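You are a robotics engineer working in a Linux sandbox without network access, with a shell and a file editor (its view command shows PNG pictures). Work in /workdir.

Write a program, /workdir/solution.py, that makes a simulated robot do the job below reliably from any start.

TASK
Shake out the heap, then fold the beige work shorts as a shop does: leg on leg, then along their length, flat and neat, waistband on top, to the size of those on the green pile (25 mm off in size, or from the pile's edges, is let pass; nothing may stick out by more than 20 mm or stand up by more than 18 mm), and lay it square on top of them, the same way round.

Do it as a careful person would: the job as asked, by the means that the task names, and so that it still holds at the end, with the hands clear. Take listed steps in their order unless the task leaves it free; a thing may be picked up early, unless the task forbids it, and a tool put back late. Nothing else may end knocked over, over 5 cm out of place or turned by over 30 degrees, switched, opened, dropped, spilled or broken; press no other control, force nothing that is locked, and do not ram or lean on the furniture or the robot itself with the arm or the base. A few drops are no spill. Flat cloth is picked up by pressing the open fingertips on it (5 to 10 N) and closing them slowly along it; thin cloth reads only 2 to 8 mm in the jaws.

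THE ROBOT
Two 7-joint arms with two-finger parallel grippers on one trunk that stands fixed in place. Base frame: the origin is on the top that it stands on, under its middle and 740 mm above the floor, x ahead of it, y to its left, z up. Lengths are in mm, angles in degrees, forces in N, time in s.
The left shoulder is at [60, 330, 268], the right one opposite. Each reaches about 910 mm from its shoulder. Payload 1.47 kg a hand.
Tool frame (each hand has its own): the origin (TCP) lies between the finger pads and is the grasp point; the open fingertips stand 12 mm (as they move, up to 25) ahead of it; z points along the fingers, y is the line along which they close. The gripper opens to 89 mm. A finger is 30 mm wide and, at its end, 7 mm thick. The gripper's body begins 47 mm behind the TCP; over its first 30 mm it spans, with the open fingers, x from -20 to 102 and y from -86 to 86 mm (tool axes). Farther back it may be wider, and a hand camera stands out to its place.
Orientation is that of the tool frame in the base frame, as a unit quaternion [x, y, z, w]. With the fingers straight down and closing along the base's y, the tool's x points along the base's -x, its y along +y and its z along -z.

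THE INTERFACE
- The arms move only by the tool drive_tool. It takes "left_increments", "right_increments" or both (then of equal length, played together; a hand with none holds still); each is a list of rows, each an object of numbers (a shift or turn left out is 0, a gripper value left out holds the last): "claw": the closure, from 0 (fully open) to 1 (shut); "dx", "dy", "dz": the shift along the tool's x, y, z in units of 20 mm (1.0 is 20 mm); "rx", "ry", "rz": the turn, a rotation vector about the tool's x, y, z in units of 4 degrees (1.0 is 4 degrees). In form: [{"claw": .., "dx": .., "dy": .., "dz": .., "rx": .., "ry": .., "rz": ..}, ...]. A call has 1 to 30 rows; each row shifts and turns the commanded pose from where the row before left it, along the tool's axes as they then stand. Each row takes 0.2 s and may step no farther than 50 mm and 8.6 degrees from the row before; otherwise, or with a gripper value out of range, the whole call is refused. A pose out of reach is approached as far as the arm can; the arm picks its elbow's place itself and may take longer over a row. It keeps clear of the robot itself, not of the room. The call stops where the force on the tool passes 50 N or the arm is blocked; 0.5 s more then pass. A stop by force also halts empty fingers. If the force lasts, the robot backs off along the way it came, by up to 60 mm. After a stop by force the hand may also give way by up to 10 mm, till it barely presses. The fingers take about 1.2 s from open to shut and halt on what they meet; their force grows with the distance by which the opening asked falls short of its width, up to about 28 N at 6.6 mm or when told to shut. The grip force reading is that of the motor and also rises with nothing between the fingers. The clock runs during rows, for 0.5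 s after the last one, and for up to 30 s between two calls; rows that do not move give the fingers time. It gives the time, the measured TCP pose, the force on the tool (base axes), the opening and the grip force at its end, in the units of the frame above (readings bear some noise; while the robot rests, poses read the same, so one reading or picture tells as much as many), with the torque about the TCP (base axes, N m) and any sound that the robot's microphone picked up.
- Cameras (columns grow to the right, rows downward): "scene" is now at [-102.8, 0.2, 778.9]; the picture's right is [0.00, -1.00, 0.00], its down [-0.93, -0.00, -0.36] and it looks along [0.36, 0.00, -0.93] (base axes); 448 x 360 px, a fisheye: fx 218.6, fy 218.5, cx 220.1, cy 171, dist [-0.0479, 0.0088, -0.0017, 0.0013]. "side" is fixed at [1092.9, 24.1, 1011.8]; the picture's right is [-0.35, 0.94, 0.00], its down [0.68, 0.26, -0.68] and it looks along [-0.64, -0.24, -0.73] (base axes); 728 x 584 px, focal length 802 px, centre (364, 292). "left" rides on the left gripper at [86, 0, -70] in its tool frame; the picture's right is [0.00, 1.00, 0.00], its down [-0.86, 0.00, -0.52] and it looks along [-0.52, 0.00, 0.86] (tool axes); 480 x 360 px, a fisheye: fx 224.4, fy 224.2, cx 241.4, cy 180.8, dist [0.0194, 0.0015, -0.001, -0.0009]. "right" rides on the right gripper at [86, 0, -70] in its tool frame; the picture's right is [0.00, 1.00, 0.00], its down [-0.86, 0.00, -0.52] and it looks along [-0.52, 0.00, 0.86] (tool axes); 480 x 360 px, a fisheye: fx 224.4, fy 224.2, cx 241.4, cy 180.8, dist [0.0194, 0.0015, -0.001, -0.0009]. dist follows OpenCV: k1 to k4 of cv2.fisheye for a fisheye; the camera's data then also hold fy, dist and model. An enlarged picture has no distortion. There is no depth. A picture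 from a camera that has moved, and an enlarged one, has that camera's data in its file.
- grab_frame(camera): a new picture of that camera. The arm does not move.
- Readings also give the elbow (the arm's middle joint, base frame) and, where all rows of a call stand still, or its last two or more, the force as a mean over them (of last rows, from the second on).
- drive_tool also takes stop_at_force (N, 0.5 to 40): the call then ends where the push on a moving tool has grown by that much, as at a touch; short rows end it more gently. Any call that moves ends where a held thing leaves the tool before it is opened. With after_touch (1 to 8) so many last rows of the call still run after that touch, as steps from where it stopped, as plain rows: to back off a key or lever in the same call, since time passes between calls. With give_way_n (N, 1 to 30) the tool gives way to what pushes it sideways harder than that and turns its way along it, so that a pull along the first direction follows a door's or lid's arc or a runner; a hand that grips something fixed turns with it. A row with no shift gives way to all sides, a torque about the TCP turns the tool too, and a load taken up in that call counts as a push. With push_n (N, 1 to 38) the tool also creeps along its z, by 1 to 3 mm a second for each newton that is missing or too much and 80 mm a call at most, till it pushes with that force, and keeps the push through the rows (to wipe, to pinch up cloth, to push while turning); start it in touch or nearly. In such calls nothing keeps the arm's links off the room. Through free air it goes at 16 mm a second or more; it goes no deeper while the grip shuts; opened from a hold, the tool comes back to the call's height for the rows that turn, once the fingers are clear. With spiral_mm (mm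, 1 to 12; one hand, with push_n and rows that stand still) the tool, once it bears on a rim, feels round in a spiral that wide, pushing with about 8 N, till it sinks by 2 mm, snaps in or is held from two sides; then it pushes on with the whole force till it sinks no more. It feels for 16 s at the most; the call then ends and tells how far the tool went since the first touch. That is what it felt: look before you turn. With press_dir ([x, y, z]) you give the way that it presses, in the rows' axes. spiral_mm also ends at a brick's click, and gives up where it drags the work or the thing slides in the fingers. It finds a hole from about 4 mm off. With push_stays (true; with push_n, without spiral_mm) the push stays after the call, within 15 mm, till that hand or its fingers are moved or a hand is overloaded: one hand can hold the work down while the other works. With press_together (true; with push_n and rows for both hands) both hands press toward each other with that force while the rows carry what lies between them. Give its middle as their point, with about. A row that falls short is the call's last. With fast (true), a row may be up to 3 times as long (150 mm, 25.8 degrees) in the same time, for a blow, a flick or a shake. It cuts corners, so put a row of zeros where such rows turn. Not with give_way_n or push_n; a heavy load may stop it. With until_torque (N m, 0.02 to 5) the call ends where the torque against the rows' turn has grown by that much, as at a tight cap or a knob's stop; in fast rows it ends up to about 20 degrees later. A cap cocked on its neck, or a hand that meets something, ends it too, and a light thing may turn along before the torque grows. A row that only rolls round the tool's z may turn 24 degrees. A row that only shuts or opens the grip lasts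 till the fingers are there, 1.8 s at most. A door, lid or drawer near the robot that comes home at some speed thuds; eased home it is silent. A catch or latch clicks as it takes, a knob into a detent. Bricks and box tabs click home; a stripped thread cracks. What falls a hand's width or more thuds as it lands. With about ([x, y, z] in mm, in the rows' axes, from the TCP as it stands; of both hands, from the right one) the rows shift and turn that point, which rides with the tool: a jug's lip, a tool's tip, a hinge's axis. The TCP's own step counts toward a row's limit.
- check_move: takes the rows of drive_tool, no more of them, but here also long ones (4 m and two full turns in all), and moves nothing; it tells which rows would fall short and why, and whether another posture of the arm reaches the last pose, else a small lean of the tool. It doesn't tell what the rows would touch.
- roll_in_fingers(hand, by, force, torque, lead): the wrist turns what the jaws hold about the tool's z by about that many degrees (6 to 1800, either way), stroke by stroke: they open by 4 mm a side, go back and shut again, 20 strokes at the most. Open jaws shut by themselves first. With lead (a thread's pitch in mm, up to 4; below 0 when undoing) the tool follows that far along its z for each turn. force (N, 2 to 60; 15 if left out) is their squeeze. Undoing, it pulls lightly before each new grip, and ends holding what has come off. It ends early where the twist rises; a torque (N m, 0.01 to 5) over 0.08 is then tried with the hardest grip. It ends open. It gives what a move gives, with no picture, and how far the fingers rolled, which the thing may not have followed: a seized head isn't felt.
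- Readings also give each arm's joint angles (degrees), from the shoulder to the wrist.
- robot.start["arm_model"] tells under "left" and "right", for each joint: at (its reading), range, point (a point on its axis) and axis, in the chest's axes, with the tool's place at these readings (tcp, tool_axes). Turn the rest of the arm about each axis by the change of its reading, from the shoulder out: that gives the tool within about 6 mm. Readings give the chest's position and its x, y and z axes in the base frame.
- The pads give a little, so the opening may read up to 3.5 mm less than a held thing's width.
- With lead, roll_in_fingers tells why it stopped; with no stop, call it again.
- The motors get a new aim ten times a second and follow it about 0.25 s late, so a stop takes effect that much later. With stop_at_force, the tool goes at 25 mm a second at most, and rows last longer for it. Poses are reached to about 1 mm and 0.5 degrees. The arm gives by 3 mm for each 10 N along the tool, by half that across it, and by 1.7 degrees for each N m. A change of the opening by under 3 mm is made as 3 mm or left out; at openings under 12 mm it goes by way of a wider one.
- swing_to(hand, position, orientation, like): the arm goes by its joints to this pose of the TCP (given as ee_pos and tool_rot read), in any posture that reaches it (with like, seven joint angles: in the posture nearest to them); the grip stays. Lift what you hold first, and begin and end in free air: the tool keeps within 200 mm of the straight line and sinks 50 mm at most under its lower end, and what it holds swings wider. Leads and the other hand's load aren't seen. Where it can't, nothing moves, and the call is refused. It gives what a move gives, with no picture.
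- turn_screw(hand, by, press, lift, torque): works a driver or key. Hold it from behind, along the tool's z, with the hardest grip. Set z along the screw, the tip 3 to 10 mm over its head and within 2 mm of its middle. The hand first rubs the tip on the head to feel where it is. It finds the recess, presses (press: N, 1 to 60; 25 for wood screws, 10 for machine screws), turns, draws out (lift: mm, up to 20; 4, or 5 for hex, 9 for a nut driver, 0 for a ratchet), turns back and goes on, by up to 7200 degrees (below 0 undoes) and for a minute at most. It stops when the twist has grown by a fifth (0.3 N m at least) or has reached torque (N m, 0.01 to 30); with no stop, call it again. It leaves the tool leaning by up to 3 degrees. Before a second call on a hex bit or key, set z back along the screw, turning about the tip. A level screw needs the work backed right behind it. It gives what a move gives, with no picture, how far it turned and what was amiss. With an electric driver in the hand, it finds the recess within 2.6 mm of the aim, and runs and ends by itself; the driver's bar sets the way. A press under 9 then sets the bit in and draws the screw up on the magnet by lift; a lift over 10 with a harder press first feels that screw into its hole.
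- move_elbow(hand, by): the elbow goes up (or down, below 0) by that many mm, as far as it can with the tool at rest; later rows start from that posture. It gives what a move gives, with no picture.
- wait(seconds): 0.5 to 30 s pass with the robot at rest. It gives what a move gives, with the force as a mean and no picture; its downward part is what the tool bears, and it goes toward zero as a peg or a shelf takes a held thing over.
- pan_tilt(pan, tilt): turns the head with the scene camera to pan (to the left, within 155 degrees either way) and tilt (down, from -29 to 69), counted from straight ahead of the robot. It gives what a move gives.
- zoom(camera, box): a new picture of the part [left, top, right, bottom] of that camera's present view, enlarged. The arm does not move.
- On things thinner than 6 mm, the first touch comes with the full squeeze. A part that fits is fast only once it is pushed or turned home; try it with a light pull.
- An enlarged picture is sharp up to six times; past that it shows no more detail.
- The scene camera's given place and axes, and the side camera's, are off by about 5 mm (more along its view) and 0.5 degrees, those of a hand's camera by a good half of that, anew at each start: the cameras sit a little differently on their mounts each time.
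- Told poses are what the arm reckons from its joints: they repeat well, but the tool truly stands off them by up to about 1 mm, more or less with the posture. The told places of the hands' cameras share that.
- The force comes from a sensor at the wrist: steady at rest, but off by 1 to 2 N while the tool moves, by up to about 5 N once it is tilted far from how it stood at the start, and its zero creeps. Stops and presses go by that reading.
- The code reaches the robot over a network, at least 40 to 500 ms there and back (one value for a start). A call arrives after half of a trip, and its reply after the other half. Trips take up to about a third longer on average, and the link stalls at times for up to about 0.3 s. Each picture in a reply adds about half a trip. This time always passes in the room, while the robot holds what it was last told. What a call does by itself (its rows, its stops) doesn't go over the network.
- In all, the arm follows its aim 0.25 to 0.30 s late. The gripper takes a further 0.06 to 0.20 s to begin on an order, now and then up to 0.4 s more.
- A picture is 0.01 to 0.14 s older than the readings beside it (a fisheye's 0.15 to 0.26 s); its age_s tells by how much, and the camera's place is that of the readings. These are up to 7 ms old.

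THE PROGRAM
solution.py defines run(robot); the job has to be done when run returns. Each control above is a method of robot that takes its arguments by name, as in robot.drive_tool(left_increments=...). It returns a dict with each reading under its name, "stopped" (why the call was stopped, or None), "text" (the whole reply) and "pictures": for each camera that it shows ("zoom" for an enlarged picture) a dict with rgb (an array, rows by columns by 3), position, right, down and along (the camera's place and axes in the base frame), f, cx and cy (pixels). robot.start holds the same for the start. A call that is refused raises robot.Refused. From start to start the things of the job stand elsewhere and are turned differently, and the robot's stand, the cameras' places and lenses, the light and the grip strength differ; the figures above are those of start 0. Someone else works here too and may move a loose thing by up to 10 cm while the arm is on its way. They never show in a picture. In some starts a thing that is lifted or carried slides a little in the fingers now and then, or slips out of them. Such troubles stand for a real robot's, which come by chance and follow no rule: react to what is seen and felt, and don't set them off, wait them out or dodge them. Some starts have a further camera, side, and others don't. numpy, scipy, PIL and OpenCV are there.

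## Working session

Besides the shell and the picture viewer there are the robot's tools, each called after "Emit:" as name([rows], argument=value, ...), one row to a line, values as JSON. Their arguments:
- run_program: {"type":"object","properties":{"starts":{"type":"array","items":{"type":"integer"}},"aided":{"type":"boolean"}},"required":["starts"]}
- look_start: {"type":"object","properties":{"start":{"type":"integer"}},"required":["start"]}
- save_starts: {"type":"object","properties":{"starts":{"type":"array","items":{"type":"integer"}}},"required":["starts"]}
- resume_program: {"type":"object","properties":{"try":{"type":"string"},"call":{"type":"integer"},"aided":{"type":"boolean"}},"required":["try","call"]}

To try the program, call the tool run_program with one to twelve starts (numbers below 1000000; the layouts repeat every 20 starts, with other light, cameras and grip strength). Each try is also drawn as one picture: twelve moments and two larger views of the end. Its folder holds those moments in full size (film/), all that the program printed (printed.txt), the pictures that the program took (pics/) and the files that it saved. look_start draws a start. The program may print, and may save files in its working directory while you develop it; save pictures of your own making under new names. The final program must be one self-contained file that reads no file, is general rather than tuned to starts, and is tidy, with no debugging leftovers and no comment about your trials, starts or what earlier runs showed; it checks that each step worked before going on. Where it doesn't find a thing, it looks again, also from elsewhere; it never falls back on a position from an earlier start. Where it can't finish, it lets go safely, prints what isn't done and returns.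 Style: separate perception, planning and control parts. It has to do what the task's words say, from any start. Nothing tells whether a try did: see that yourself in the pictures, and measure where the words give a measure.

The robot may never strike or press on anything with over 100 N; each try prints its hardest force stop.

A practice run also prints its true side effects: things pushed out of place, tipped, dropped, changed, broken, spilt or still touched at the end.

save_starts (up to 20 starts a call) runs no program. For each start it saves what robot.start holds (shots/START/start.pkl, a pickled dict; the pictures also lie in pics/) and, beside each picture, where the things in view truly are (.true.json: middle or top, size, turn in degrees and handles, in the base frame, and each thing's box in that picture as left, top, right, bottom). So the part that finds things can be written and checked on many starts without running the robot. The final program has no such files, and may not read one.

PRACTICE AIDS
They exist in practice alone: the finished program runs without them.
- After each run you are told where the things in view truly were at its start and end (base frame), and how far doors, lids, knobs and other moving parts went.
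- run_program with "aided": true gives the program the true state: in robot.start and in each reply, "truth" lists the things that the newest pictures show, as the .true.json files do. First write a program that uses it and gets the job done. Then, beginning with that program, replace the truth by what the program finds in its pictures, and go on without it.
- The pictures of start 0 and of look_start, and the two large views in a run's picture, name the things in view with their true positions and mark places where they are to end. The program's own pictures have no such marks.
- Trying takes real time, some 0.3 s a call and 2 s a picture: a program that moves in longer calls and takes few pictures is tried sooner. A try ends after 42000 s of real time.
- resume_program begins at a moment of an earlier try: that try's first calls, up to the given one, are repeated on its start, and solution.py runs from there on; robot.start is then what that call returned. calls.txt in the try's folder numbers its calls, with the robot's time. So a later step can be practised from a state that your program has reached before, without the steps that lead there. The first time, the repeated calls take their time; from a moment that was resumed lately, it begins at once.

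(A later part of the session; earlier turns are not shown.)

```bash
cd /workdir; cat dev/b_see.py
```

```text
# ---------------------------------------------------------------- perception

WAIST, HIPS, PILE_TOP = 378., 515., 32.
ORIGIN = np.array([40., -500.])
GRID = np.stack(np.meshgrid(np.arange(760.), np.arange(1260.), indexing='ij'), -1) + ORIGIN
TINTS = {'table': (-.25, .22), 'beige': (.17, -.39), 'green': (-.18, -.3), 'grey': (0, -.02), 'yellow': (.2, -1.5),
         'wood': (.55, -.45)}


def camera_axes(picture):
    return np.array([picture['right'], picture['down'], picture['along']])


def project(picture, xy, z):
    points = np.concatenate([xy, np.full_like(xy[..., :1], z)], -1)
    q = (points - picture['position']) @ camera_axes(picture).T
    if picture.get('model') == 'fisheye':
        radius = np.hypot(q[..., 0], q[..., 1]) + 1e-9
        angle = np.arctan2(radius, q[..., 2])
        scale = angle * np.polyval([*picture['dist'][::-1], 1], angle ** 2) / radius
    else:
        scale = 1 / np.maximum(q[..., 2], 1e-3)
    return np.stack([picture['cx'] + picture['f'] * scale * q[..., 0],
                     picture['cy'] + picture.get('fy', picture['f']) * scale * q[..., 1]], -1)


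def plan_view(pictures, z):
    """The pictures laid on the level z, 1 mm a pixel; later ones cover earlier ones."""
    view = np.zeros((*GRID.shape[:2], 3), np.float32)
    best = np.full(GRID.shape[:2], -1.)
    for i, picture in enumerate(pictures):
        uv = project(picture, GRID, z).astype(np.float32)
        rows, columns = picture['rgb'].shape[:2]
        inside = np.minimum(np.minimum(uv[..., 0], columns - 1 - uv[..., 0]), np.minimum(uv[..., 1], rows - 1 - uv[..., 1]))
        rank = np.where(inside > 1, inside + 1000 * (i > 0), -1)
        warped = cv2.remap(picture['rgb'], uv[..., 0], uv[..., 1], cv2.INTER_CUBIC)
        view[rank > best] = warped[rank > best]
        best = np.maximum(best, rank)
    return view


def at(image, xy):
    """The image's values at these places of the table."""
    index = np.moveaxis(np.asarray(xy) - ORIGIN, -1, 0)
    return ndi.map_coordinates(np.asarray(image, np.float32), index, order=1, mode='nearest')


def sort_colours(view):
    """A mask for each tint, after taking out the colour cast by the blue table."""
    light = np.log(cv2.GaussianBlur(view, (0, 0), 1.2) + 4)
    tint = light[..., [0, 2]] - light[..., 1:2]
    lit = view.max(-1) > 22
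    blue = lit & (tint[..., 1] - tint[..., 0] > .25)
    if blue.sum() > 5000:
        tint -= np.clip(np.median(tint[blue], 0) - TINTS['table'], -.15, .15) * .7
    weight = np.array([1.5, 1], np.float32)
    nearest = np.argmin([np.linalg.norm((tint - np.float32(t)) * weight, axis=-1) for t in TINTS.values()], 0)
    return {name: lit & (nearest == i) for i, name in enumerate(TINTS)}


def disc(radius):
    return cv2.getStructuringElement(cv2.MORPH_ELLIPSE, (2 * radius + 1,) * 2)


def largest(mask, within=True):
    mask = cv2.morphologyEx(mask.astype(np.uint8), cv2.MORPH_OPEN, disc(3))
    mask = cv2.morphologyEx(mask, cv2.MORPH_CLOSE, disc(2))
    labels, count = ndi.label(mask)
    if count == 0:
        return mask > 0
    sizes = ndi.sum(mask & within, labels, np.arange(1, count + 1))
    return ndi.binary_fill_holes(labels == 1 + np.argmax(sizes))


def far_edge(table):
    """How far ahead the table's top ends."""
    band = (GRID[0, :, 1] > -440) & (GRID[0, :, 1] < 400)
    share = table[:, band].mean(1)
    return GRID[np.flatnonzero(ndi.minimum_filter1d(share, 5) > .1).max(initial=0), 0, 0] + 3


def outline(mask):
    """The mask's rim in steps of 1 mm, counter-clockwise."""
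    rim = max(cv2.findContours(mask.astype(np.uint8), cv2.RETR_EXTERNAL, cv2.CHAIN_APPROX_NONE)[0], key=len)
    rim = ndi.gaussian_filter1d(rim[:, 0, ::-1] + ORIGIN, 2, axis=0, mode='wrap')
    if np.sum(rim[:, 0] * np.roll(rim[:, 1], -1) - rim[:, 1] * np.roll(rim[:, 0], -1)) < 0:
        rim = rim[::-1]
    rim = np.vstack([rim, rim[:1]])
    along = np.r_[0, np.cumsum(np.linalg.norm(np.diff(rim, axis=0), axis=1))]
    return np.stack([np.interp(np.arange(along[-1]), along, rim[:, k]) for k in (0, 1)], -1)


class Spot:
    """A place on the outline, and the way from it into the cloth."""

    def __init__(self, tip, inward):
        self.tip, self.inward, self.band = tip, inward, left_of(inward)

    def band_runs_to(self, place):
        self.band = left_of(self.inward) * (1 if left_of(self.inward) @ (place - self.tip) > 0 else -1)


class Corner(Spot):
    def __init__(self, rim, index):
        near, far = ([rim[(index + sense * np.arange(*span)) % len(rim)] for sense in (1, -1)] for span in ((5, 17), (6, 32)))
        self.edges = [unit(arm[-4:].mean(0) - arm[:4].mean(0)) for arm in near]
        self.angle = np.degrees(np.arccos(np.clip(self.edges[0] @ self.edges[1], -1, 1)))
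        inward = unit(unit(far[0].mean(0) - rim[index]) + unit(far[1].mean(0) - rim[index]))
        super().__init__(rim[index] - 2 * inward, inward)
        self.stitches = 0.

    def examine(self, picture):
        """Finds out from an enlargement whether the waistband ends here, and on which side it runs."""
        light = np.log(picture['rgb'].mean(-1, dtype=np.float32) + 8)
        strengths = [self.stitching(picture, light, edge, sense) for edge, sense in zip(self.edges, (1, -1))]
        self.stitches = max(strengths)
        self.band = left_of(self.inward) * (-1 if strengths[0] > strengths[1] else 1)

    def merit(self):
        """How much this looks like an end of the waistband."""
        return min(self.stitches, 30) - max(0, self.angle - 95)

    def stitching(self, picture, light, edge, sense):
        """Over how many mm the waistband's double line of stitches runs beside this edge."""
        along, across = np.meshgrid(np.arange(-6., 44), np.arange(24., 52, .5), indexing='ij')
        best = 0
        for skew in range(-24, 25, 4):
            way = heading(bearing(edge) + skew)
            uv = project(picture, self.tip + along[..., None] * way + across[..., None] * sense * left_of(way), 5)
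            strip = ndi.gaussian_filter(ndi.map_coordinates(light, [uv[..., 1], uv[..., 0]], order=1), (3, 1))
            for half in (4, 5, 6):
                outer, first, middle, second, inner = (strip[:, 12 + k * half:44 + k * half] for k in range(-2, 3))
                depth = np.minimum(np.minimum(outer, middle) - first, np.minimum(inner, middle) - second)
                depth = ndi.maximum_filter1d(depth, 3, axis=1)
                best = max(best, np.clip((depth - .004) / .02, 0, 1).sum(0).max())
        return best


def corners(rim):
    ahead, behind = unit(np.roll(rim, -18, 0) - rim), unit(rim - np.roll(rim, 18, 0))
    bend = np.degrees(np.arctan2(np.sum(left_of(behind) * ahead, 1), np.sum(ahead * behind, 1)))
    peaks = (bend > 35) & (bend == ndi.maximum_filter1d(bend, 41, mode='wrap'))
    return [Corner(rim, i) for i in np.flatnonzero(peaks)]


def box_round(picture, middle, radius):
    """The box in the picture that holds this much of the table round a place."""
    uv = project(picture, middle + radius * np.array([[1., 1], [1, -1], [-1, 1], [-1, -1]]), 5)
    rows, columns = picture['rgb'].shape[:2]
    low = np.clip(uv.min(0), 0, [columns - 30, rows - 30])
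    return np.r_[low, np.clip(uv.max(0), low + 30, [columns, rows])].round().astype(int).tolist()


def tiles(picture, points, size=430):
    """Boxes in the picture whose enlargements cover these places of the table."""
    low, high = points.min(0) - 25, points.max(0) + 25
    cuts = [np.linspace(a, b, 1 + int(np.ceil((b - a) / size))) for a, b in zip(low, high)]
    rows, columns = picture['rgb'].shape[:2]
    for xs in zip(cuts[0], cuts[0][1:]):
        for ys in zip(cuts[1], cuts[1][1:]):
            uv = project(picture, np.array([[x, y] for x in xs for y in ys]), 5)
            box = np.clip([uv.min(0) - 3, uv.max(0) + 3], 0, [columns, rows])
            if (box[1] - box[0]).min() > 20:
                yield box.ravel().round().astype(int).tolist()


class Scene:
    """The shorts, as one look from above shows them at that level."""

    def __init__(self, pictures, level=10):
        self.view = plan_view(pictures, level)
        self.colours = sort_colours(self.view)
        self.edge = far_edge(self.colours['table'])
        self.cloth = largest(self.colours['beige'], (GRID[..., 0] < self.edge - 10) & (GRID[..., 1] < 400))
        self.points = GRID[self.cloth]
        if len(self.points) < 10000:
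            raise Setback('the shorts are not in sight')
        self.rim = outline(self.cloth)
        self.corners = corners(self.rim)


class Frame:
    """Axes on the table: along the shorts from the waist to the hems, and across them to the left."""

    def __init__(self, origin, angle):
        self.origin, self.angle = origin, angle
        self.axes = np.array([heading(angle), heading(angle + 90)])

    def local(self, xy):
        return (xy - self.origin) @ self.axes.T

    def place(self, along, across):
        return self.origin + np.array([along, across]) @ self.axes

    def sides(self, rim, stations):
        """How far to the left the outline's right and left edges are, at these distances from the waist."""
        local = self.local(rim)
        cuts = [local[np.abs(local[:, 0] - along) < 2, 1] for along in stations]
        return np.array([(cut.min(), cut.max()) if len(cut) else (0, 0) for cut in cuts]).T

    def extent(self, rim):
        """The outline's near, right, far and left bounds."""
        return np.percentile(self.local(rim), [1, 99], axis=0).ravel()

    def edge_spot(self, rim, along, side):
        """The place on the outline's left (1) or right (-1) edge, so far from the waist."""
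        before, here, after = self.sides(rim, (along - 15, along, along + 15))[int(side > 0)]
        edge = unit(self.place(along + 15, after) - self.place(along - 15, before))
        return Spot(self.place(along, here), -side * left_of(edge))


def square_to_right_edge(rim):
    """The frame of folded shorts: at their near end, on their straight right edge."""
    counts = []
    for angle in np.arange(-30, 30.1, .5):
        across = rim @ heading(angle + 90)
        counts.append((np.clip(1 - (across - np.percentile(across, 3)) / 6, 0, 1).sum(), angle))
    angle = max(counts)[1]
    local = Frame(np.zeros(2), angle).local(rim)
    right = np.percentile(local[:, 1], 8)
    near = np.percentile(local[(local[:, 1] > right + 25) & (local[:, 1] < right + 150), 0], 20)
    return Frame(Frame(np.zeros(2), angle).place(near, right), angle)


class Pile:
    def __init__(self, pictures):
        self.view = plan_view(pictures, PILE_TOP)
        green = largest(sort_colours(self.view)['green'])
        if green.sum() < 30000:
            raise Setback('the green pile is not in sight')
        self.points, self.rim = GRID[green], outline(green)
        self.frame = square_to_right_edge(self.rim)
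        self.extent = self.frame.extent(self.rim)


def mirror_frame(scene, left, right):
    """The frame on the middle of the waist about which the outline is most alike, and how far its halves differ."""
    rim = scene.rim[scene.rim[:, 0] < scene.edge - 15][::3]
    distance = ndi.distance_transform_edt(scene.cloth) + ndi.distance_transform_edt(~scene.cloth)
    options = []
    for turn in np.arange(-6, 6.1, .5):
        angle = bearing(left - right) - 90 + turn
        for shift in range(-12, 13, 2):
            frame = Frame((left + right) / 2 + shift * heading(angle + 90), angle)
            mirrored = frame.origin + (frame.local(rim) * [1, -1]) @ frame.axes
            misses = at(distance, mirrored) * (mirrored[:, 0] < scene.edge - 15)
            options.append((misses.mean(), np.percentile(misses, 95), frame))
    _, miss, frame = min(options, key=lambda option: option[0])
    return frame, miss


class Lay:
    """The shorts as they lie after being drawn onto the table by the waistband, whose ends were let go at these places."""

    def __init__(self, scene, ends):
        self.scene = scene
        self.corners = {hand: min(scene.corners, key=lambda corner: np.linalg.norm(corner.tip - ends[hand])) for hand in HANDS}
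        for hand, corner in self.corners.items():
            corner.band_runs_to(ends[other(hand)])
        left, right = (self.corners[hand].tip for hand in HANDS)
        self.waist = np.linalg.norm(left - right)
        self.frame, self.lopsided = mirror_frame(scene, left, right)
        self.hips = np.ptp(self.frame.sides(scene.rim, [250]))
        log('lay', left, right, self.waist, self.frame.origin, self.frame.angle, self.lopsided, self.hips)

    def shows_both_ends(self):
        return WAIST - 30 < self.waist < WAIST + 25

    def is_flat(self):
        return self.shows_both_ends() and self.lopsided < 14 and self.hips > HIPS - 25

    def halving_error(self, halved):
        """How far the outline of the halved shorts is from that of this lay's left half."""
        length = min(440, self.frame.local(np.array([self.scene.edge - 25, self.frame.origin[1] + 140]))[0])
        stations = np.arange(40, length, 20)
        right, left = self.frame.sides(halved.rim, stations)
        wanted = self.frame.sides(self.scene.rim, stations)[1]
        near = self.frame.extent(halved.rim)[0]
        log('half right', right.round(), 'left', (left - wanted).round(), 'near', near)
        return max(np.abs(left - wanted).max(), -right.min(), np.abs(right[stations < 240]).max(), -near)
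```

```bash
cd /workdir; cat dev/c_arms.py
```

```text
# ---------------------------------------------------------------- control

class Arms:
    def __init__(self, robot):
        self.robot, self.state = robot, robot.start
        self.chains = {hand: Chain(hand, robot.start) for hand in HANDS}
        self.holding, self.stretched = set(), set()

    def read(self, hand, name):
        return np.array(self.state[f'{hand}_{name}'], float)

    def pose(self, hand, yaw_near=None):
        if yaw_near is None:
            yaw_near = self.chains[hand].yaw_guess(self.read(hand, 'joint angles'))
        return pose_of(self.read(hand, 'ee_pos'), self.read(hand, 'tool_rot'), yaw_near)

    def tip(self, hand):
        now = self.pose(hand)
        return now[:2] + overhang(now[4:])

    def span(self):
        return np.linalg.norm(self.tip('left') - self.tip('right'))

    def call(self, name, **arguments):
        try:
            self.state = getattr(self.robot, name)(**arguments)
        except self.robot.Refused as refusal:
            raise Refusal(f'{name} was refused: {refusal}')
        return self.state['stopped']

    def check_hold(self):
        empty = {hand for hand in self.holding if self.read(hand, 'width') < .6}
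        if empty:
            self.holding -= empty
            raise Setback(f'the {min(empty)} hand has lost the shorts')

    def rows(self, hand, path):
        place, turn, rows = self.read(hand, 'ee_pos'), Rot.from_quat(self.read(hand, 'tool_rot')), []
        for target in path:
            shift = turn.inv().apply(target[:3] - place) / 20
            spin = (turn.inv() * rotation(target)).as_rotvec(degrees=True) / 4
            rows.append(dict(zip(('dx', 'dy', 'dz', 'rx', 'ry', 'rz'), map(float, (*shift, *spin)))))
            place, turn = target[:3], rotation(target)
        return rows

    def move(self, goals, step=45., turn=8., planned=False, **options):
        """Straight legs through each hand's waypoints, played together. True if a touch that was asked for ended it."""
        paths = sample({hand: np.vstack([self.pose(hand), ways]) for hand, ways in goals.items()}, step, turn)
        for first in range(0, len(next(iter(paths.values()))), 30):
            parts = {hand: path[first:first + 30] for hand, path in paths.items()}
            for hand, part in parts.items():
                self.make_room(hand, part, 2 if planned else 15)
            rows = {f'{hand}_increments': self.rows(hand, part) for hand, part in parts.items()}
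            stopped = self.call('drive_tool', **rows, **options)
            self.check_hold()
            if stopped and 'stop_at_force' in options and 'as was asked' in stopped:
                return True
            if stopped:
                raise Setback(stopped)
            for hand, part in parts.items():
                if np.linalg.norm(part[-1][:3] - self.read(hand, 'ee_pos')) > 15:
                    raise Setback(f'the {hand} arm fell short')
        return False

    def make_room(self, hand, path, wanted):
        """Takes another posture first if the present one would run into something along this path."""
        chain, joints = self.chains[hand], self.read(hand, 'joint angles')
        room = chain.follow(joints, sample({hand: np.array([self.pose(hand), *path])}, 45, 10)[hand])[1]
        if room < min(wanted, chain.room(joints) - 5):
            ways = [self.pose(hand), *path]
            better = self.foresee(hand, ways)[1]
            log('make_room', hand, room, better)
            if better > max(room + 10, -10):
                with suppress(Refusal):
                    return self.swing(hand, ways)
            if room < -10:
                raise Setback(f'the {hand} arm has no room for its move')

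    def foresee(self, hand, ways, others_joints=None):
        """The posture to begin these waypoints in and the least room along them, with the other arm at rest."""
        if others_joints is None:
            others_joints = self.read(other(hand), 'joint angles')
        body = self.chains[other(hand)].body(others_joints)
        return self.chains[hand].best_posture(ways, self.read(hand, 'joint angles'), hand in self.stretched, body)

    def swing(self, hand, ways, joints=None):
        if joints is None:
            joints, _ = self.foresee(hand, ways)
        stopped = self.call('swing_to', hand=hand, position=ways[0][:3].tolist(),
                            orientation=rotation(ways[0]).as_quat().tolist(), like=joints.tolist())
        if stopped:
            raise Setback(stopped)
        self.check_hold()

    def begin(self, hand, ways, joints=None):
        """Goes through free air to the first waypoint, in the posture that suits all of them."""
        try:
            self.swing(hand, ways, joints)
        except Refusal:
            log('refused', hand, ways[0])
            middle = (self.pose(hand) + ways[0]) / 2
            out = middle[:2] - BASE[hand]
            self.swing(hand, [reach(hand, BASE[hand] + unit(out) * max(np.linalg.norm(out), 430), 380, middle[3])])
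            try:
                self.swing(hand, ways, joints)
            except Refusal:
                self.move({hand: ways[:1]})

    def begin_both(self, ways):
        postures = best_pair(self.chains, ways, self.stretched)
        for hand in HANDS[::-1]:
            self.begin(hand, ways[hand], postures[hand])

    def jaws(self, openings):
        self.call('drive_tool', **{f'{hand}_increments': [{'claw': float(1 - mm / 89)}] for hand, mm in openings.items()})

    def pinch(self, grips, force=7):
        """Presses the open fingertips on the cloth and closes them along it."""
        self.jaws({grip.hand: grip.bite.opening for grip in grips})
        self.move({grip.hand: grip.approach()[1:] for grip in grips})
        rows = {}
        for grip in grips:
            opening, sweep = grip.bite.opening, grip.bite.sweep
            shift = sweep * np.sign(grip.spot.inward @ heading(grip.yaw - 90)) / 160
            closing = [{'claw': float(1 - mm / 89), 'dy': float(shift)} for mm in np.linspace(opening, 12, 9)[1:]]
            rows[f'{grip.hand}_increments'] = [{'claw': 1 - opening / 89}] * 4 + closing + [{'claw': 1.}]
        self.call('drive_tool', push_n=force, **rows)
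        self.move({grip.hand: [self.pose(grip.hand) + [0, 0, 8, 0, 0, 0]] for grip in grips})
        hands = [grip.hand for grip in grips]
        self.tighten(hands)
        self.holding |= {hand for hand in hands if self.read(hand, 'width') > 1}

    def tighten(self, hands):
        """Jaws that have halted before their full squeeze are eased and shut again."""
        for _ in range(3):
            weak = [hand for hand in hands if self.read(hand, 'grasp_force') < 14]
            if not weak:
                return
            self.jaws({hand: self.read(hand, 'width') + 3 for hand in weak})
            self.jaws({hand: 0 for hand in weak})

    def release(self, hands, opening=40):
        """Opens the jaws and draws the fingers back out of the cloth."""
        self.holding -= set(hands)
        self.jaws({hand: opening for hand in hands})
        poses = {hand: self.pose(hand) for hand in hands}
        self.move({hand: [p - np.r_[rotation(p).apply([0, 0, 70]), 0, 0, 0]] for hand, p in poses.items()}, step=20, planned=True)

    def rise(self, hands, z=100):
        low = {hand: self.pose(hand) for hand in hands if self.pose(hand)[2] < z - 10}
        if low:
            self.move({hand: [reach(hand, p[:2], z, p[3])] for hand, p in low.items()}, planned=True)
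```

```bash
cd /workdir; cat dev/d_job.py
```

```text
# ---------------------------------------------------------------- planning

PARK = {'left': pose((330, 470), 400, 0), 'right': pose((250, -335), 850, 0, (70, 0))}
LOOKOUTS = [(445, -100), (445, 100), (480, -200)]
SIDE = {'left': 1, 'right': -1}
TOUCH_Z, HOVER_Z = 40., 180.
Bite = namedtuple('Bite', 'opening inset sweep tilt')
NIP, SCOOP, PLEAT = Bite(32., 11., 0., 0.), Bite(32., 10., 10., 5.), Bite(36., 24., 0., 0.)
SECOND_BITES = {NIP: SCOOP, SCOOP: PLEAT}
BAND_TURNS = (-90, -115, 90, -65, 115)
FOLD_GRIP, FOLD_DEPTH = 215., 34.
FIRST_BITE = NIP
SHORT = {'left': 0., 'right': 8.}
VEER, AHEAD, MIDDLE = 15., 14., 122.


def natural_yaw(hand, xy):
    return bearing(np.asarray(xy) - BASE[hand])


def viewpoint(place):
    """Where a hand's camera has this place in the middle of its picture."""
    return pose(np.asarray(place) - [110, 0], 490, 0, (15, 0))


class Grip:
    """A hand's pinch of a spot on the outline, with the jaws closing along the way into the cloth."""

    def __init__(self, hand, spot, bite=NIP, facing=None, level=0.):
        self.hand, self.spot, self.bite, self.level = hand, spot, bite, level
        natural = natural_yaw(hand, spot.tip)
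        self.yaw = near_angle(near_angle(bearing(spot.inward) + 90, natural if facing is None else facing, 180), natural)

    @property
    def xy(self):
        return self.spot.tip + self.bite.inset * self.spot.inward

    def above(self, z):
        lean = self.bite.tilt * self.spot.inward
        return reach(self.hand, self.xy - (z - 28) * np.radians(lean), z + self.level, self.yaw, lean)

    def approach(self):
        """From where the hand looks at the spot, clear of the other arm's shoulder, down to the cloth."""
        away = self.xy - BASE[other(self.hand)]
        aside = unit(away) * max(0, 250 - np.linalg.norm(away))
        return [self.above(HOVER_Z) + np.r_[aside, 0, 0, 0, 0], self.above(85), self.above(TOUCH_Z)]


def band_grip(hand, corner, pile):
    """The grip on an end of the waistband with the hand's camera facing along the band, so that the band's way stays known."""
    on_pile = cdist([corner.tip + 15 * corner.inward], pile.points).min() < 25
    return Grip(hand, corner, FIRST_BITE, bearing(corner.band), PILE_TOP * on_pile)


def trail_path(hand, edge, pile, band_turn):
    """Hanging from one hand, and from there drawn out along the table with the waistband turned that far from the way."""
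    far, left = min(edge - 90, 520), pile.frame.origin[1]
    first, last = np.array({'left': ((far, -270), (290, min(left - 60, 210))), 'right': ((far, left - 100), (380, -345))}[hand])
    yaw = near_angle(bearing(last - first) + band_turn, natural_yaw(hand, (420, -80)))
    return [reach(hand, (420, -80), 720, yaw, (25, -25 * SIDE[hand])), reach(hand, first, 700, yaw),
            *[reach(hand, first + share * (last - first), z, yaw) for share, z in ((.3, 500), (.65, 260), (1, 45))]]


def far_end_merit(corner, holder, scene):
    """How much a corner of the trailed shorts looks like the other end of the waistband that this hand pose holds."""
    offset = corner.tip - holder[:2]
    sideways = left_of(unit(scene.points.mean(0) - holder[:2]))
    if offset @ sideways * np.sign(heading(holder[3]) @ sideways) < 20:
        return -np.inf
    return min(corner.stitches, 30) / 2 - max(0, corner.angle - 105) - max(0, abs(np.linalg.norm(offset) - 315) - 35) / 2


class Spread:
    """The poses of both hands while they hold the shorts by the ends of the waistband."""

    def __init__(self, edge, pile):
        self.middle = min(-15, pile.frame.origin[1] - 305)
        waist_x = max(edge - 475, 60 + np.sqrt(max(0, 210 ** 2 - (158 + self.middle) ** 2)))
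        self.hang = [(420, 560)]
        self.shake = [(490, 500), (410, 570)] * 2 + self.hang
        self.draw = [(edge + 60, 520), (edge + 50, 90), (400, 60), (waist_x, 42)]
        self.preview = self.ways(self.hang + self.shake[:1] + self.draw, WAIST - 30)

    def ways(self, points, span):
        return {hand: [reach(hand, (x, self.middle + side * span / 2), z, -110 * side) for x, z in points]
                for hand, side in SIDE.items()}


def turning_path(grip, frame, gap):
    """Over the frame's middle line, as a page is turned; the cloth below the hand begins `gap` off that line."""
    along, across = frame.local(grip.xy)
    turn = near_angle(-2 * (bearing(grip.spot.inward) - frame.angle - 90), 0)
    width = -across - gap
    stations = [(-.55, .58), (0, .9), (0, .88), (.55, .52), (.85, .2), (1, 0)]
    path = []
    for i, (out, up) in enumerate(stations, 1):
        side = -gap if i < 3 else gap - SHORT[grip.hand]
        path.append(reach(grip.hand, frame.place(along, side + out * width), 40 + up * (width - 15), grip.yaw + turn * i / 6))
    return path


def cross_fold_grips(lay, halved):
    """Grips on both edges of the halved shorts; the left one reaches round the edges of both legs."""
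    edges = {hand: lay.frame.edge_spot(halved.rim, FOLD_GRIP, side) for hand, side in SIDE.items()}
    lower_leg = lay.frame.edge_spot(lay.scene.rim, FOLD_GRIP, 1)
    opening = np.clip((lower_leg.tip - edges['left'].tip) @ lower_leg.inward, 0, 25) + FOLD_DEPTH + 7
    return [Grip('right', edges['right'], SCOOP), Grip('left', edges['left'], Bite(opening, opening / 2 - 7, opening / 2 - 2, 10.))]


def carrying_lean(hand, pile):
    """The hands lean apart while they carry the halved shorts."""
    return {'left': -25, 'right': 6}[hand] * pile.frame.axes[1]


def lifting_path(grip, frame, pile):
    place = frame.place(FOLD_GRIP + 10, frame.local(grip.xy)[1] - grip.bite.sweep * SIDE[grip.hand])
    return [reach(grip.hand, place, z, frame.angle, carrying_lean(grip.hand, pile) * share) for z, share in ((100, .5), (350, 1))]


def laying_path(hand, pile, span):
    """The hanging legs touch the pile first and are drawn onto it; the waist's part comes down on top of them."""
    stations = [(20, 1, 350), (20, 1, 280), (40, 1, 235), (FOLD_GRIP - 35, .1, 100), (FOLD_GRIP, 0, 72)]
    return [reach(hand, pile.frame.place(along + AHEAD, MIDDLE + VEER * share + SIDE[hand] * span / 2), z, pile.frame.angle,
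                  carrying_lean(hand, pile)) for along, share, z in stations]


def creases(pile, packet):
    """Rows of places on the folds and seams of the folded shorts."""
    near, right, far, left = pile.frame.extent(packet.rim)
    lines = [((far - 18, right + 18), (far - 22, right + 250)), ((far - 60, left - 20), (near + 95, left - 15)),
             ((far - 55, right + 242), (near + 22, right + 172)), ((near + 30, right + 18), (far - 55, right + 18))]
    return [[pile.frame.place(*spot) for spot in np.linspace(a, b, 2 + int(np.linalg.norm(np.subtract(a, b)) / 45))]
            for a, b in lines]


def patting_path(xy):
    return [reach('left', xy, PILE_TOP + z, natural_yaw('left', xy)) for z in (75, 75, 23, 23, 23, 75, 75)]


# ---------------------------------------------------------------- the job

class Job:
    def __init__(self, robot):
        self.robot, self.arms = robot, Arms(robot)
        self.pile = self.edge = None
        self.anchor = None      # the hand that holds what is taken for an end of the waistband
        self.ends = None        # where both ends of the waistband were let go
        self.tried = []         # corners that were no good since the shorts last moved
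        self.trails = 0

    # Looking

    def park(self, hand):
        if hand not in self.arms.holding and np.linalg.norm(self.arms.pose(hand) - PARK[hand]) > 10:
            self.arms.rise([hand])
            self.arms.begin(hand, [PARK[hand]])

    def enlarge(self, hand, box):
        return self.robot.zoom(camera=hand, box=box)['pictures']['zoom']

    def look(self, hand, places, kind):
        """Looks down on these places in turn, till what is sought is in sight. Gives it and the wide picture."""
        self.park(other(hand))
        for place in places:
            self.arms.rise([hand])
            self.arms.begin(hand, [viewpoint(place)])
            self.arms.jaws({hand: 80})
            wide = self.robot.grab_frame(camera=hand)['pictures'][hand]
            try:
                return kind([wide] + [self.enlarge(hand, box) for box in tiles(wide, kind([wide]).points)]), wide
            except Setback as setback:
                missing = setback
        raise missing

    def survey(self):
        hand = 'left' if 'right' in self.arms.holding else 'right'
        scene, wide = self.look(hand, LOOKOUTS, Scene)
        self.edge = self.edge or scene.edge
        held = [self.arms.tip(hand) for hand in self.arms.holding]
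        scene.corners = [corner for corner in scene.corners if corner.tip[0] < self.edge - 5
                         and all(np.linalg.norm(corner.tip - xy) > 150 for xy in held)]
        for corner in scene.corners:
            corner.examine(self.enlarge(hand, box_round(wide, corner.tip + 30 * corner.inward, 65)))
        note(self, scene, 'survey')
        return scene

    def find_pile(self, green):
        places = ([green.mean(0)] if len(green) else []) + [(450, 450), (450, 200)]
        self.pile, _ = self.look('left', places, Pile)
        log('pile', self.pile.frame.origin, self.pile.frame.angle, self.pile.extent)

    def confirm(self, grip):
        """Looks at the spot from straight above, and moves the grip to where the spot is now."""
        wide, spot = self.robot.grab_frame(camera=grip.hand)['pictures'][grip.hand], grip.spot
        scene = Scene([wide, self.enlarge(grip.hand, box_round(wide, spot.tip, 70))], 10 + grip.level)
        alike = [corner.tip for corner in scene.corners if isinstance(spot, Corner) and corner.inward @ spot.inward > .7]
        for places, most in ((alike, 25), (scene.rim, 20)):
            place = min(places, key=lambda xy: np.linalg.norm(xy - spot.tip), default=np.inf)
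            if np.linalg.norm(place - spot.tip) < most:
                log('confirm', grip.hand, spot.tip, place - spot.tip, most)
                spot.tip = place
                return
        raise Setback('the shorts are not where they were')

    # Taking hold and letting go

    def take(self, grips, later):
        """Takes these grips, in postures that suit the waypoints that follow; a pinch that misses is tried again."""
        ways = {grip.hand: grip.approach() + later[grip.hand] for grip in grips}
        if len(grips) == 2:
            self.arms.begin_both(ways)
        else:
            self.arms.begin(grips[0].hand, ways[grips[0].hand])
        for _ in range(3):
            self.arms.jaws({grip.hand: 70 for grip in grips})
            for grip in grips:
                self.confirm(grip)
            self.arms.pinch(grips)
            grips = [grip for grip in grips if grip.hand not in self.arms.holding]
            if not grips:
                return
            log('MISS', [(grip.hand, grip.bite) for grip in grips])
            self.arms.release([grip.hand for grip in grips])
            for grip in grips:
                grip.bite = SECOND_BITES.get(grip.bite, grip.bite)
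            self.arms.move({grip.hand: grip.approach()[:1] for grip in grips}, planned=True)
        raise Setback('the cloth does not come up between the fingers')

    def let_go(self, hands=HANDS, z=100):
        self.arms.release(hands)
        self.arms.rise(hands, z)
        self.arms.stretched = set()
        if self.anchor in hands:
            self.anchor = None

    def stretch(self, direction, force):
        """Moves the left hand away from the right one till the cloth between them is taut. Gives their distance."""
        self.arms.move({'left': [self.arms.pose('left') + np.r_[200 * direction, 0, 0, 0, 0]]}, step=10, stop_at_force=force)
        return self.arms.span()

    def recover(self):
        """After a setback one hand at most keeps its hold, and draws the shorts out on the table."""
        arms = self.arms
        with suppress(Setback):
            arms.check_hold()
        keeper = self.anchor if self.anchor in arms.holding else min(arms.holding, default=None)
        busy = [hand for hand in HANDS if hand != keeper and (hand in arms.holding or arms.pose(hand)[2] < HOVER_Z + 40)]
        if busy:
            self.let_go(busy)
        arms.stretched = set()
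        if keeper:
            self.trail(keeper)
            if keeper != self.anchor:
                self.let_go([keeper])

    # Shaking out

    def trail(self, hand):
        """Lifts and shakes the shorts with one hand, then lays them down behind it."""
        arms, ways = self.arms, trail_path(hand, self.edge, self.pile, BAND_TURNS[self.trails % len(BAND_TURNS)])
        self.trails, self.tried, self.ends = self.trails + 1, [], None
        log('trail', hand, self.trails)
        self.park(other(hand))
        arms.move({hand: [halfway(hand, arms.pose(hand), ways[0])]})
        arms.make_room(hand, ways, 25)
        arms.move({hand: ways[:1]})
        arms.move({hand: [ways[0] - [0, 0, 70, 0, 0, 0], ways[0]] * 2}, step=100, fast=True)
        arms.move({hand: ways[1:2]})
        arms.call('wait', seconds=.5)
        arms.move({hand: ways[2:]})

    def untried(self, corners):
        return [corner for corner in corners if all(np.linalg.norm(corner.tip - xy) > 25 for xy in self.tried)]

    def ease(self, grip):
        """How well a hand gets at its grip, with the other hand parked if that is free."""
        idle = other(grip.hand)
        joints = None if idle in self.arms.holding else self.arms.chains[idle].best_posture([PARK[idle]])[0]
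        room = self.arms.foresee(grip.hand, grip.approach(), joints)[1]
        return min(room, 35) - 3 * np.linalg.norm(grip.above(TOUCH_Z)[4:] - grip.bite.tilt * grip.spot.inward)

    def take_one_end(self, scene):
        """Takes the corner that is most like an end of the waistband, if possible with the hand of that side."""
        options = []
        for corner in sorted(self.untried(scene.corners), key=Corner.merit)[-3:]:
            known = self.ends and min(np.linalg.norm(corner.tip - xy) for xy in self.ends.values()) < 50
            for hand, side in SIDE.items():
                grip = band_grip(hand, corner, self.pile)
                suits = side * corner.band @ left_of(corner.inward) < 0
                options.append((3 * corner.merit() + 60 * bool(known) + self.ease(grip) + 5 * suits, grip))
        if not options:
            self.tried = []
            raise Setback('no corner of the shorts shows')
        grip = max(options, key=lambda option: option[0])[1]
        log('first', grip.hand, grip.xy, grip.yaw, bearing(grip.spot.inward), np.array([option[0] for option in options]))
        self.tried.append(grip.spot.tip)
        self.park(other(grip.hand))
        ways = trail_path(grip.hand, self.edge, self.pile, BAND_TURNS[0])
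        self.take([grip], {grip.hand: [halfway(grip.hand, grip.above(TOUCH_Z), ways[0]), *ways]})
        self.anchor, self.trails = grip.hand, 0
        self.trail(grip.hand)

    def take_other_end(self, scene):
        """Takes the waistband's free end if the trailed shorts show it, and spreads them."""
        hand, holder = other(self.anchor), self.arms.pose(self.anchor)
        merit = partial(far_end_merit, holder=holder, scene=scene)
        corner = max(self.untried(scene.corners), key=merit, default=None)
        log('far ends', np.array([merit(corner) for corner in scene.corners]))
        if corner is None or merit(corner) < -18:
            if self.trails < len(BAND_TURNS):
                return self.trail(self.anchor)
            self.tried = [holder[:2]]
            return self.let_go([self.anchor])
        corner.band_runs_to(holder[:2])
        grip, spread = band_grip(hand, corner, self.pile), Spread(self.edge, self.pile)
        log('second', grip.hand, grip.xy, grip.yaw)
        self.take([grip], {hand: [grip.above(200), *spread.preview[hand]]})
        self.spread()

    def take_both_ends(self, lay):
        spread = Spread(self.edge, self.pile)
        self.take([band_grip(hand, lay.corners[hand], self.pile) for hand in HANDS[::-1]], spread.preview)
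        self.anchor, self.trails = 'right', 0
        self.spread()

    def spread(self):
        """With an end of the waistband in each hand: stretches the band, shakes, and draws the shorts onto the table."""
        arms, spread = self.arms, Spread(self.edge, self.pile)
        arms.move({hand: [reach(hand, arms.tip(hand), 200, arms.pose(hand)[3])] for hand in HANDS}, planned=True)
        arms.move(spread.ways(spread.hang, np.clip(arms.span(), 295, 320)), planned=True)
        for hand in HANDS:
            arms.make_room(hand, spread.preview[hand], 15)
        span = self.stretch(heading(90), 3) - 6
        log('span', span)
        if not WAIST - 65 < span < WAIST + 10:
            raise Setback('the hands do not hold the ends of the waistband')
        arms.move(spread.ways(spread.hang, span), planned=True)
        arms.move(spread.ways(spread.shake, span), step=120, planned=True, fast=True)
        arms.move(spread.ways(spread.draw, span), step=35, planned=True)
        self.ends, self.tried = {hand: arms.tip(hand) for hand in HANDS}, []
        self.let_go()

    def shake_out(self):
        """One step toward shorts that lie flat. Gives their lay once they do."""
        scene = self.survey()
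        if self.pile is None:
            self.find_pile(GRID[largest(scene.colours['green'])])
        if self.anchor in self.arms.holding:
            return self.take_other_end(scene)
        lay = self.ends and len(scene.corners) > 1 and Lay(scene, self.ends)
        if lay and lay.is_flat():
            return lay
        return self.take_both_ends(lay) if lay and lay.shows_both_ends() else self.take_one_end(scene)

    # Folding

    def fold_leg_on_leg(self, lay):
        """Turns the right half over onto the left one. Gives the halved shorts as they then lie."""
        frame = lay.frame
        along = min(420, frame.local(np.array([self.edge - 30, frame.origin[1] - 270]))[0])
        grips = [Grip('right', frame.edge_spot(lay.scene.rim, along, -1)), Grip('left', lay.corners['right'])]
        ways = {grip.hand: turning_path(grip, frame, {'left': 0, 'right': 25}[grip.hand]) for grip in grips}
        log('F1')
        self.arms.stretched = {'right'}
        self.take(grips, ways)
        self.ends = None
        self.arms.move(ways, step=30, planned=True)
        self.let_go()
        self.park('right')
        self.find_pile(self.pile.points)
        halved, _ = self.look('right', [frame.place(210, 150), *LOOKOUTS], partial(Scene, level=18))
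        note(self, halved, 'half')
        if lay.halving_error(halved) > 40:
            raise Setback('the legs do not lie on each other')
        return halved

    def fold_onto_pile(self, lay, halved):
        """Lifts the halved shorts by both ends of the second fold and draws the two hanging parts onto the pile."""
        arms, pile, grips = self.arms, self.pile, cross_fold_grips(lay, halved)
        lift = {grip.hand: lifting_path(grip, lay.frame, pile) for grip in grips}
        log('F2', [grip.spot.tip for grip in grips])
        arms.stretched = {'right'}
        self.take(grips, {hand: lift[hand] + laying_path(hand, pile, 200) for hand in HANDS})
        arms.move(lift, step=30, planned=True)
        span = self.stretch(lay.frame.axes[1], 2.5) - 4
        log('span', span)
        peek(self, [130, 130, 280, 280])
        ways = {hand: laying_path(hand, pile, span) for hand in HANDS}
        arms.move({hand: way[:1] for hand, way in ways.items()}, step=30, planned=True)
        arms.move({hand: way[1:] for hand, way in ways.items()}, step=25, planned=True)
        self.let_go(z=220)

    def look_at_packet(self):
        """The folded shorts on the pile, and how far their bounds are from the pile's."""
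        packet, _ = self.look('left', [self.pile.points.mean(0)], partial(Scene, level=PILE_TOP + 15))
        errors = self.pile.frame.extent(packet.rim) - self.pile.extent
        note(self, packet, 'packet')
        log('errors near right far left', errors)
        return packet, errors

    def pat_flat(self, packet):
        rows = creases(self.pile, packet)
        self.arms.begin('left', [rows_first(rows)] + [patting_path(row[k])[2] for row in rows for k in (0, -1)])
        self.arms.jaws({'left': 0})
        for row in rows:
            self.arms.move({'left': patting_path(row[0])[:1]})
            for first in range(0, len(row), 2):
                self.arms.move({'left': [p for xy in row[first:first + 2] for p in patting_path(xy)]}, step=30, planned=True)
            peek(self)
        self.arms.rise(['left'], 220)

    def fold(self, lay):
        self.fold_onto_pile(lay, self.fold_leg_on_leg(lay))
        packet, errors = self.look_at_packet()
        if np.abs(errors).max() < 45:
            self.pat_flat(packet)
            packet, errors = self.look_at_packet()
        log('RESULT', errors)

    def work(self, steps=30):
        """Gives what went wrong last, or None once the job is done."""
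        trouble, upset = 'the shorts do not come to lie flat', False
        for _ in range(steps):
            try:
                if upset:
                    self.recover()
                upset = False
                lay = self.shake_out()
                if lay:
                    return self.fold(lay)
            except Setback as setback:
                log('SETBACK', setback)
                trouble, upset = str(setback), True
        return trouble

    def clear_away(self):
        with suppress(Setback):
            self.anchor = None
            self.recover()
        for hand in HANDS:
            with suppress(Setback):
                if hand in self.arms.holding:
                    self.let_go([hand])
                self.park(hand)


def halfway(hand, low, high):
    return reach(hand, (low[:2] + high[:2]) / 2, max(400, low[2]), low[3])


def rows_first(rows):
    return patting_path(rows[0][0])[0] + [0, 0, 60, 0, 0, 0]


def run(robot):
    job = Job(robot)
    trouble = job.work()
    job.clear_away()
    if trouble:
        print(f'Not done: the shorts do not lie folded on the pile; {trouble}.')
```

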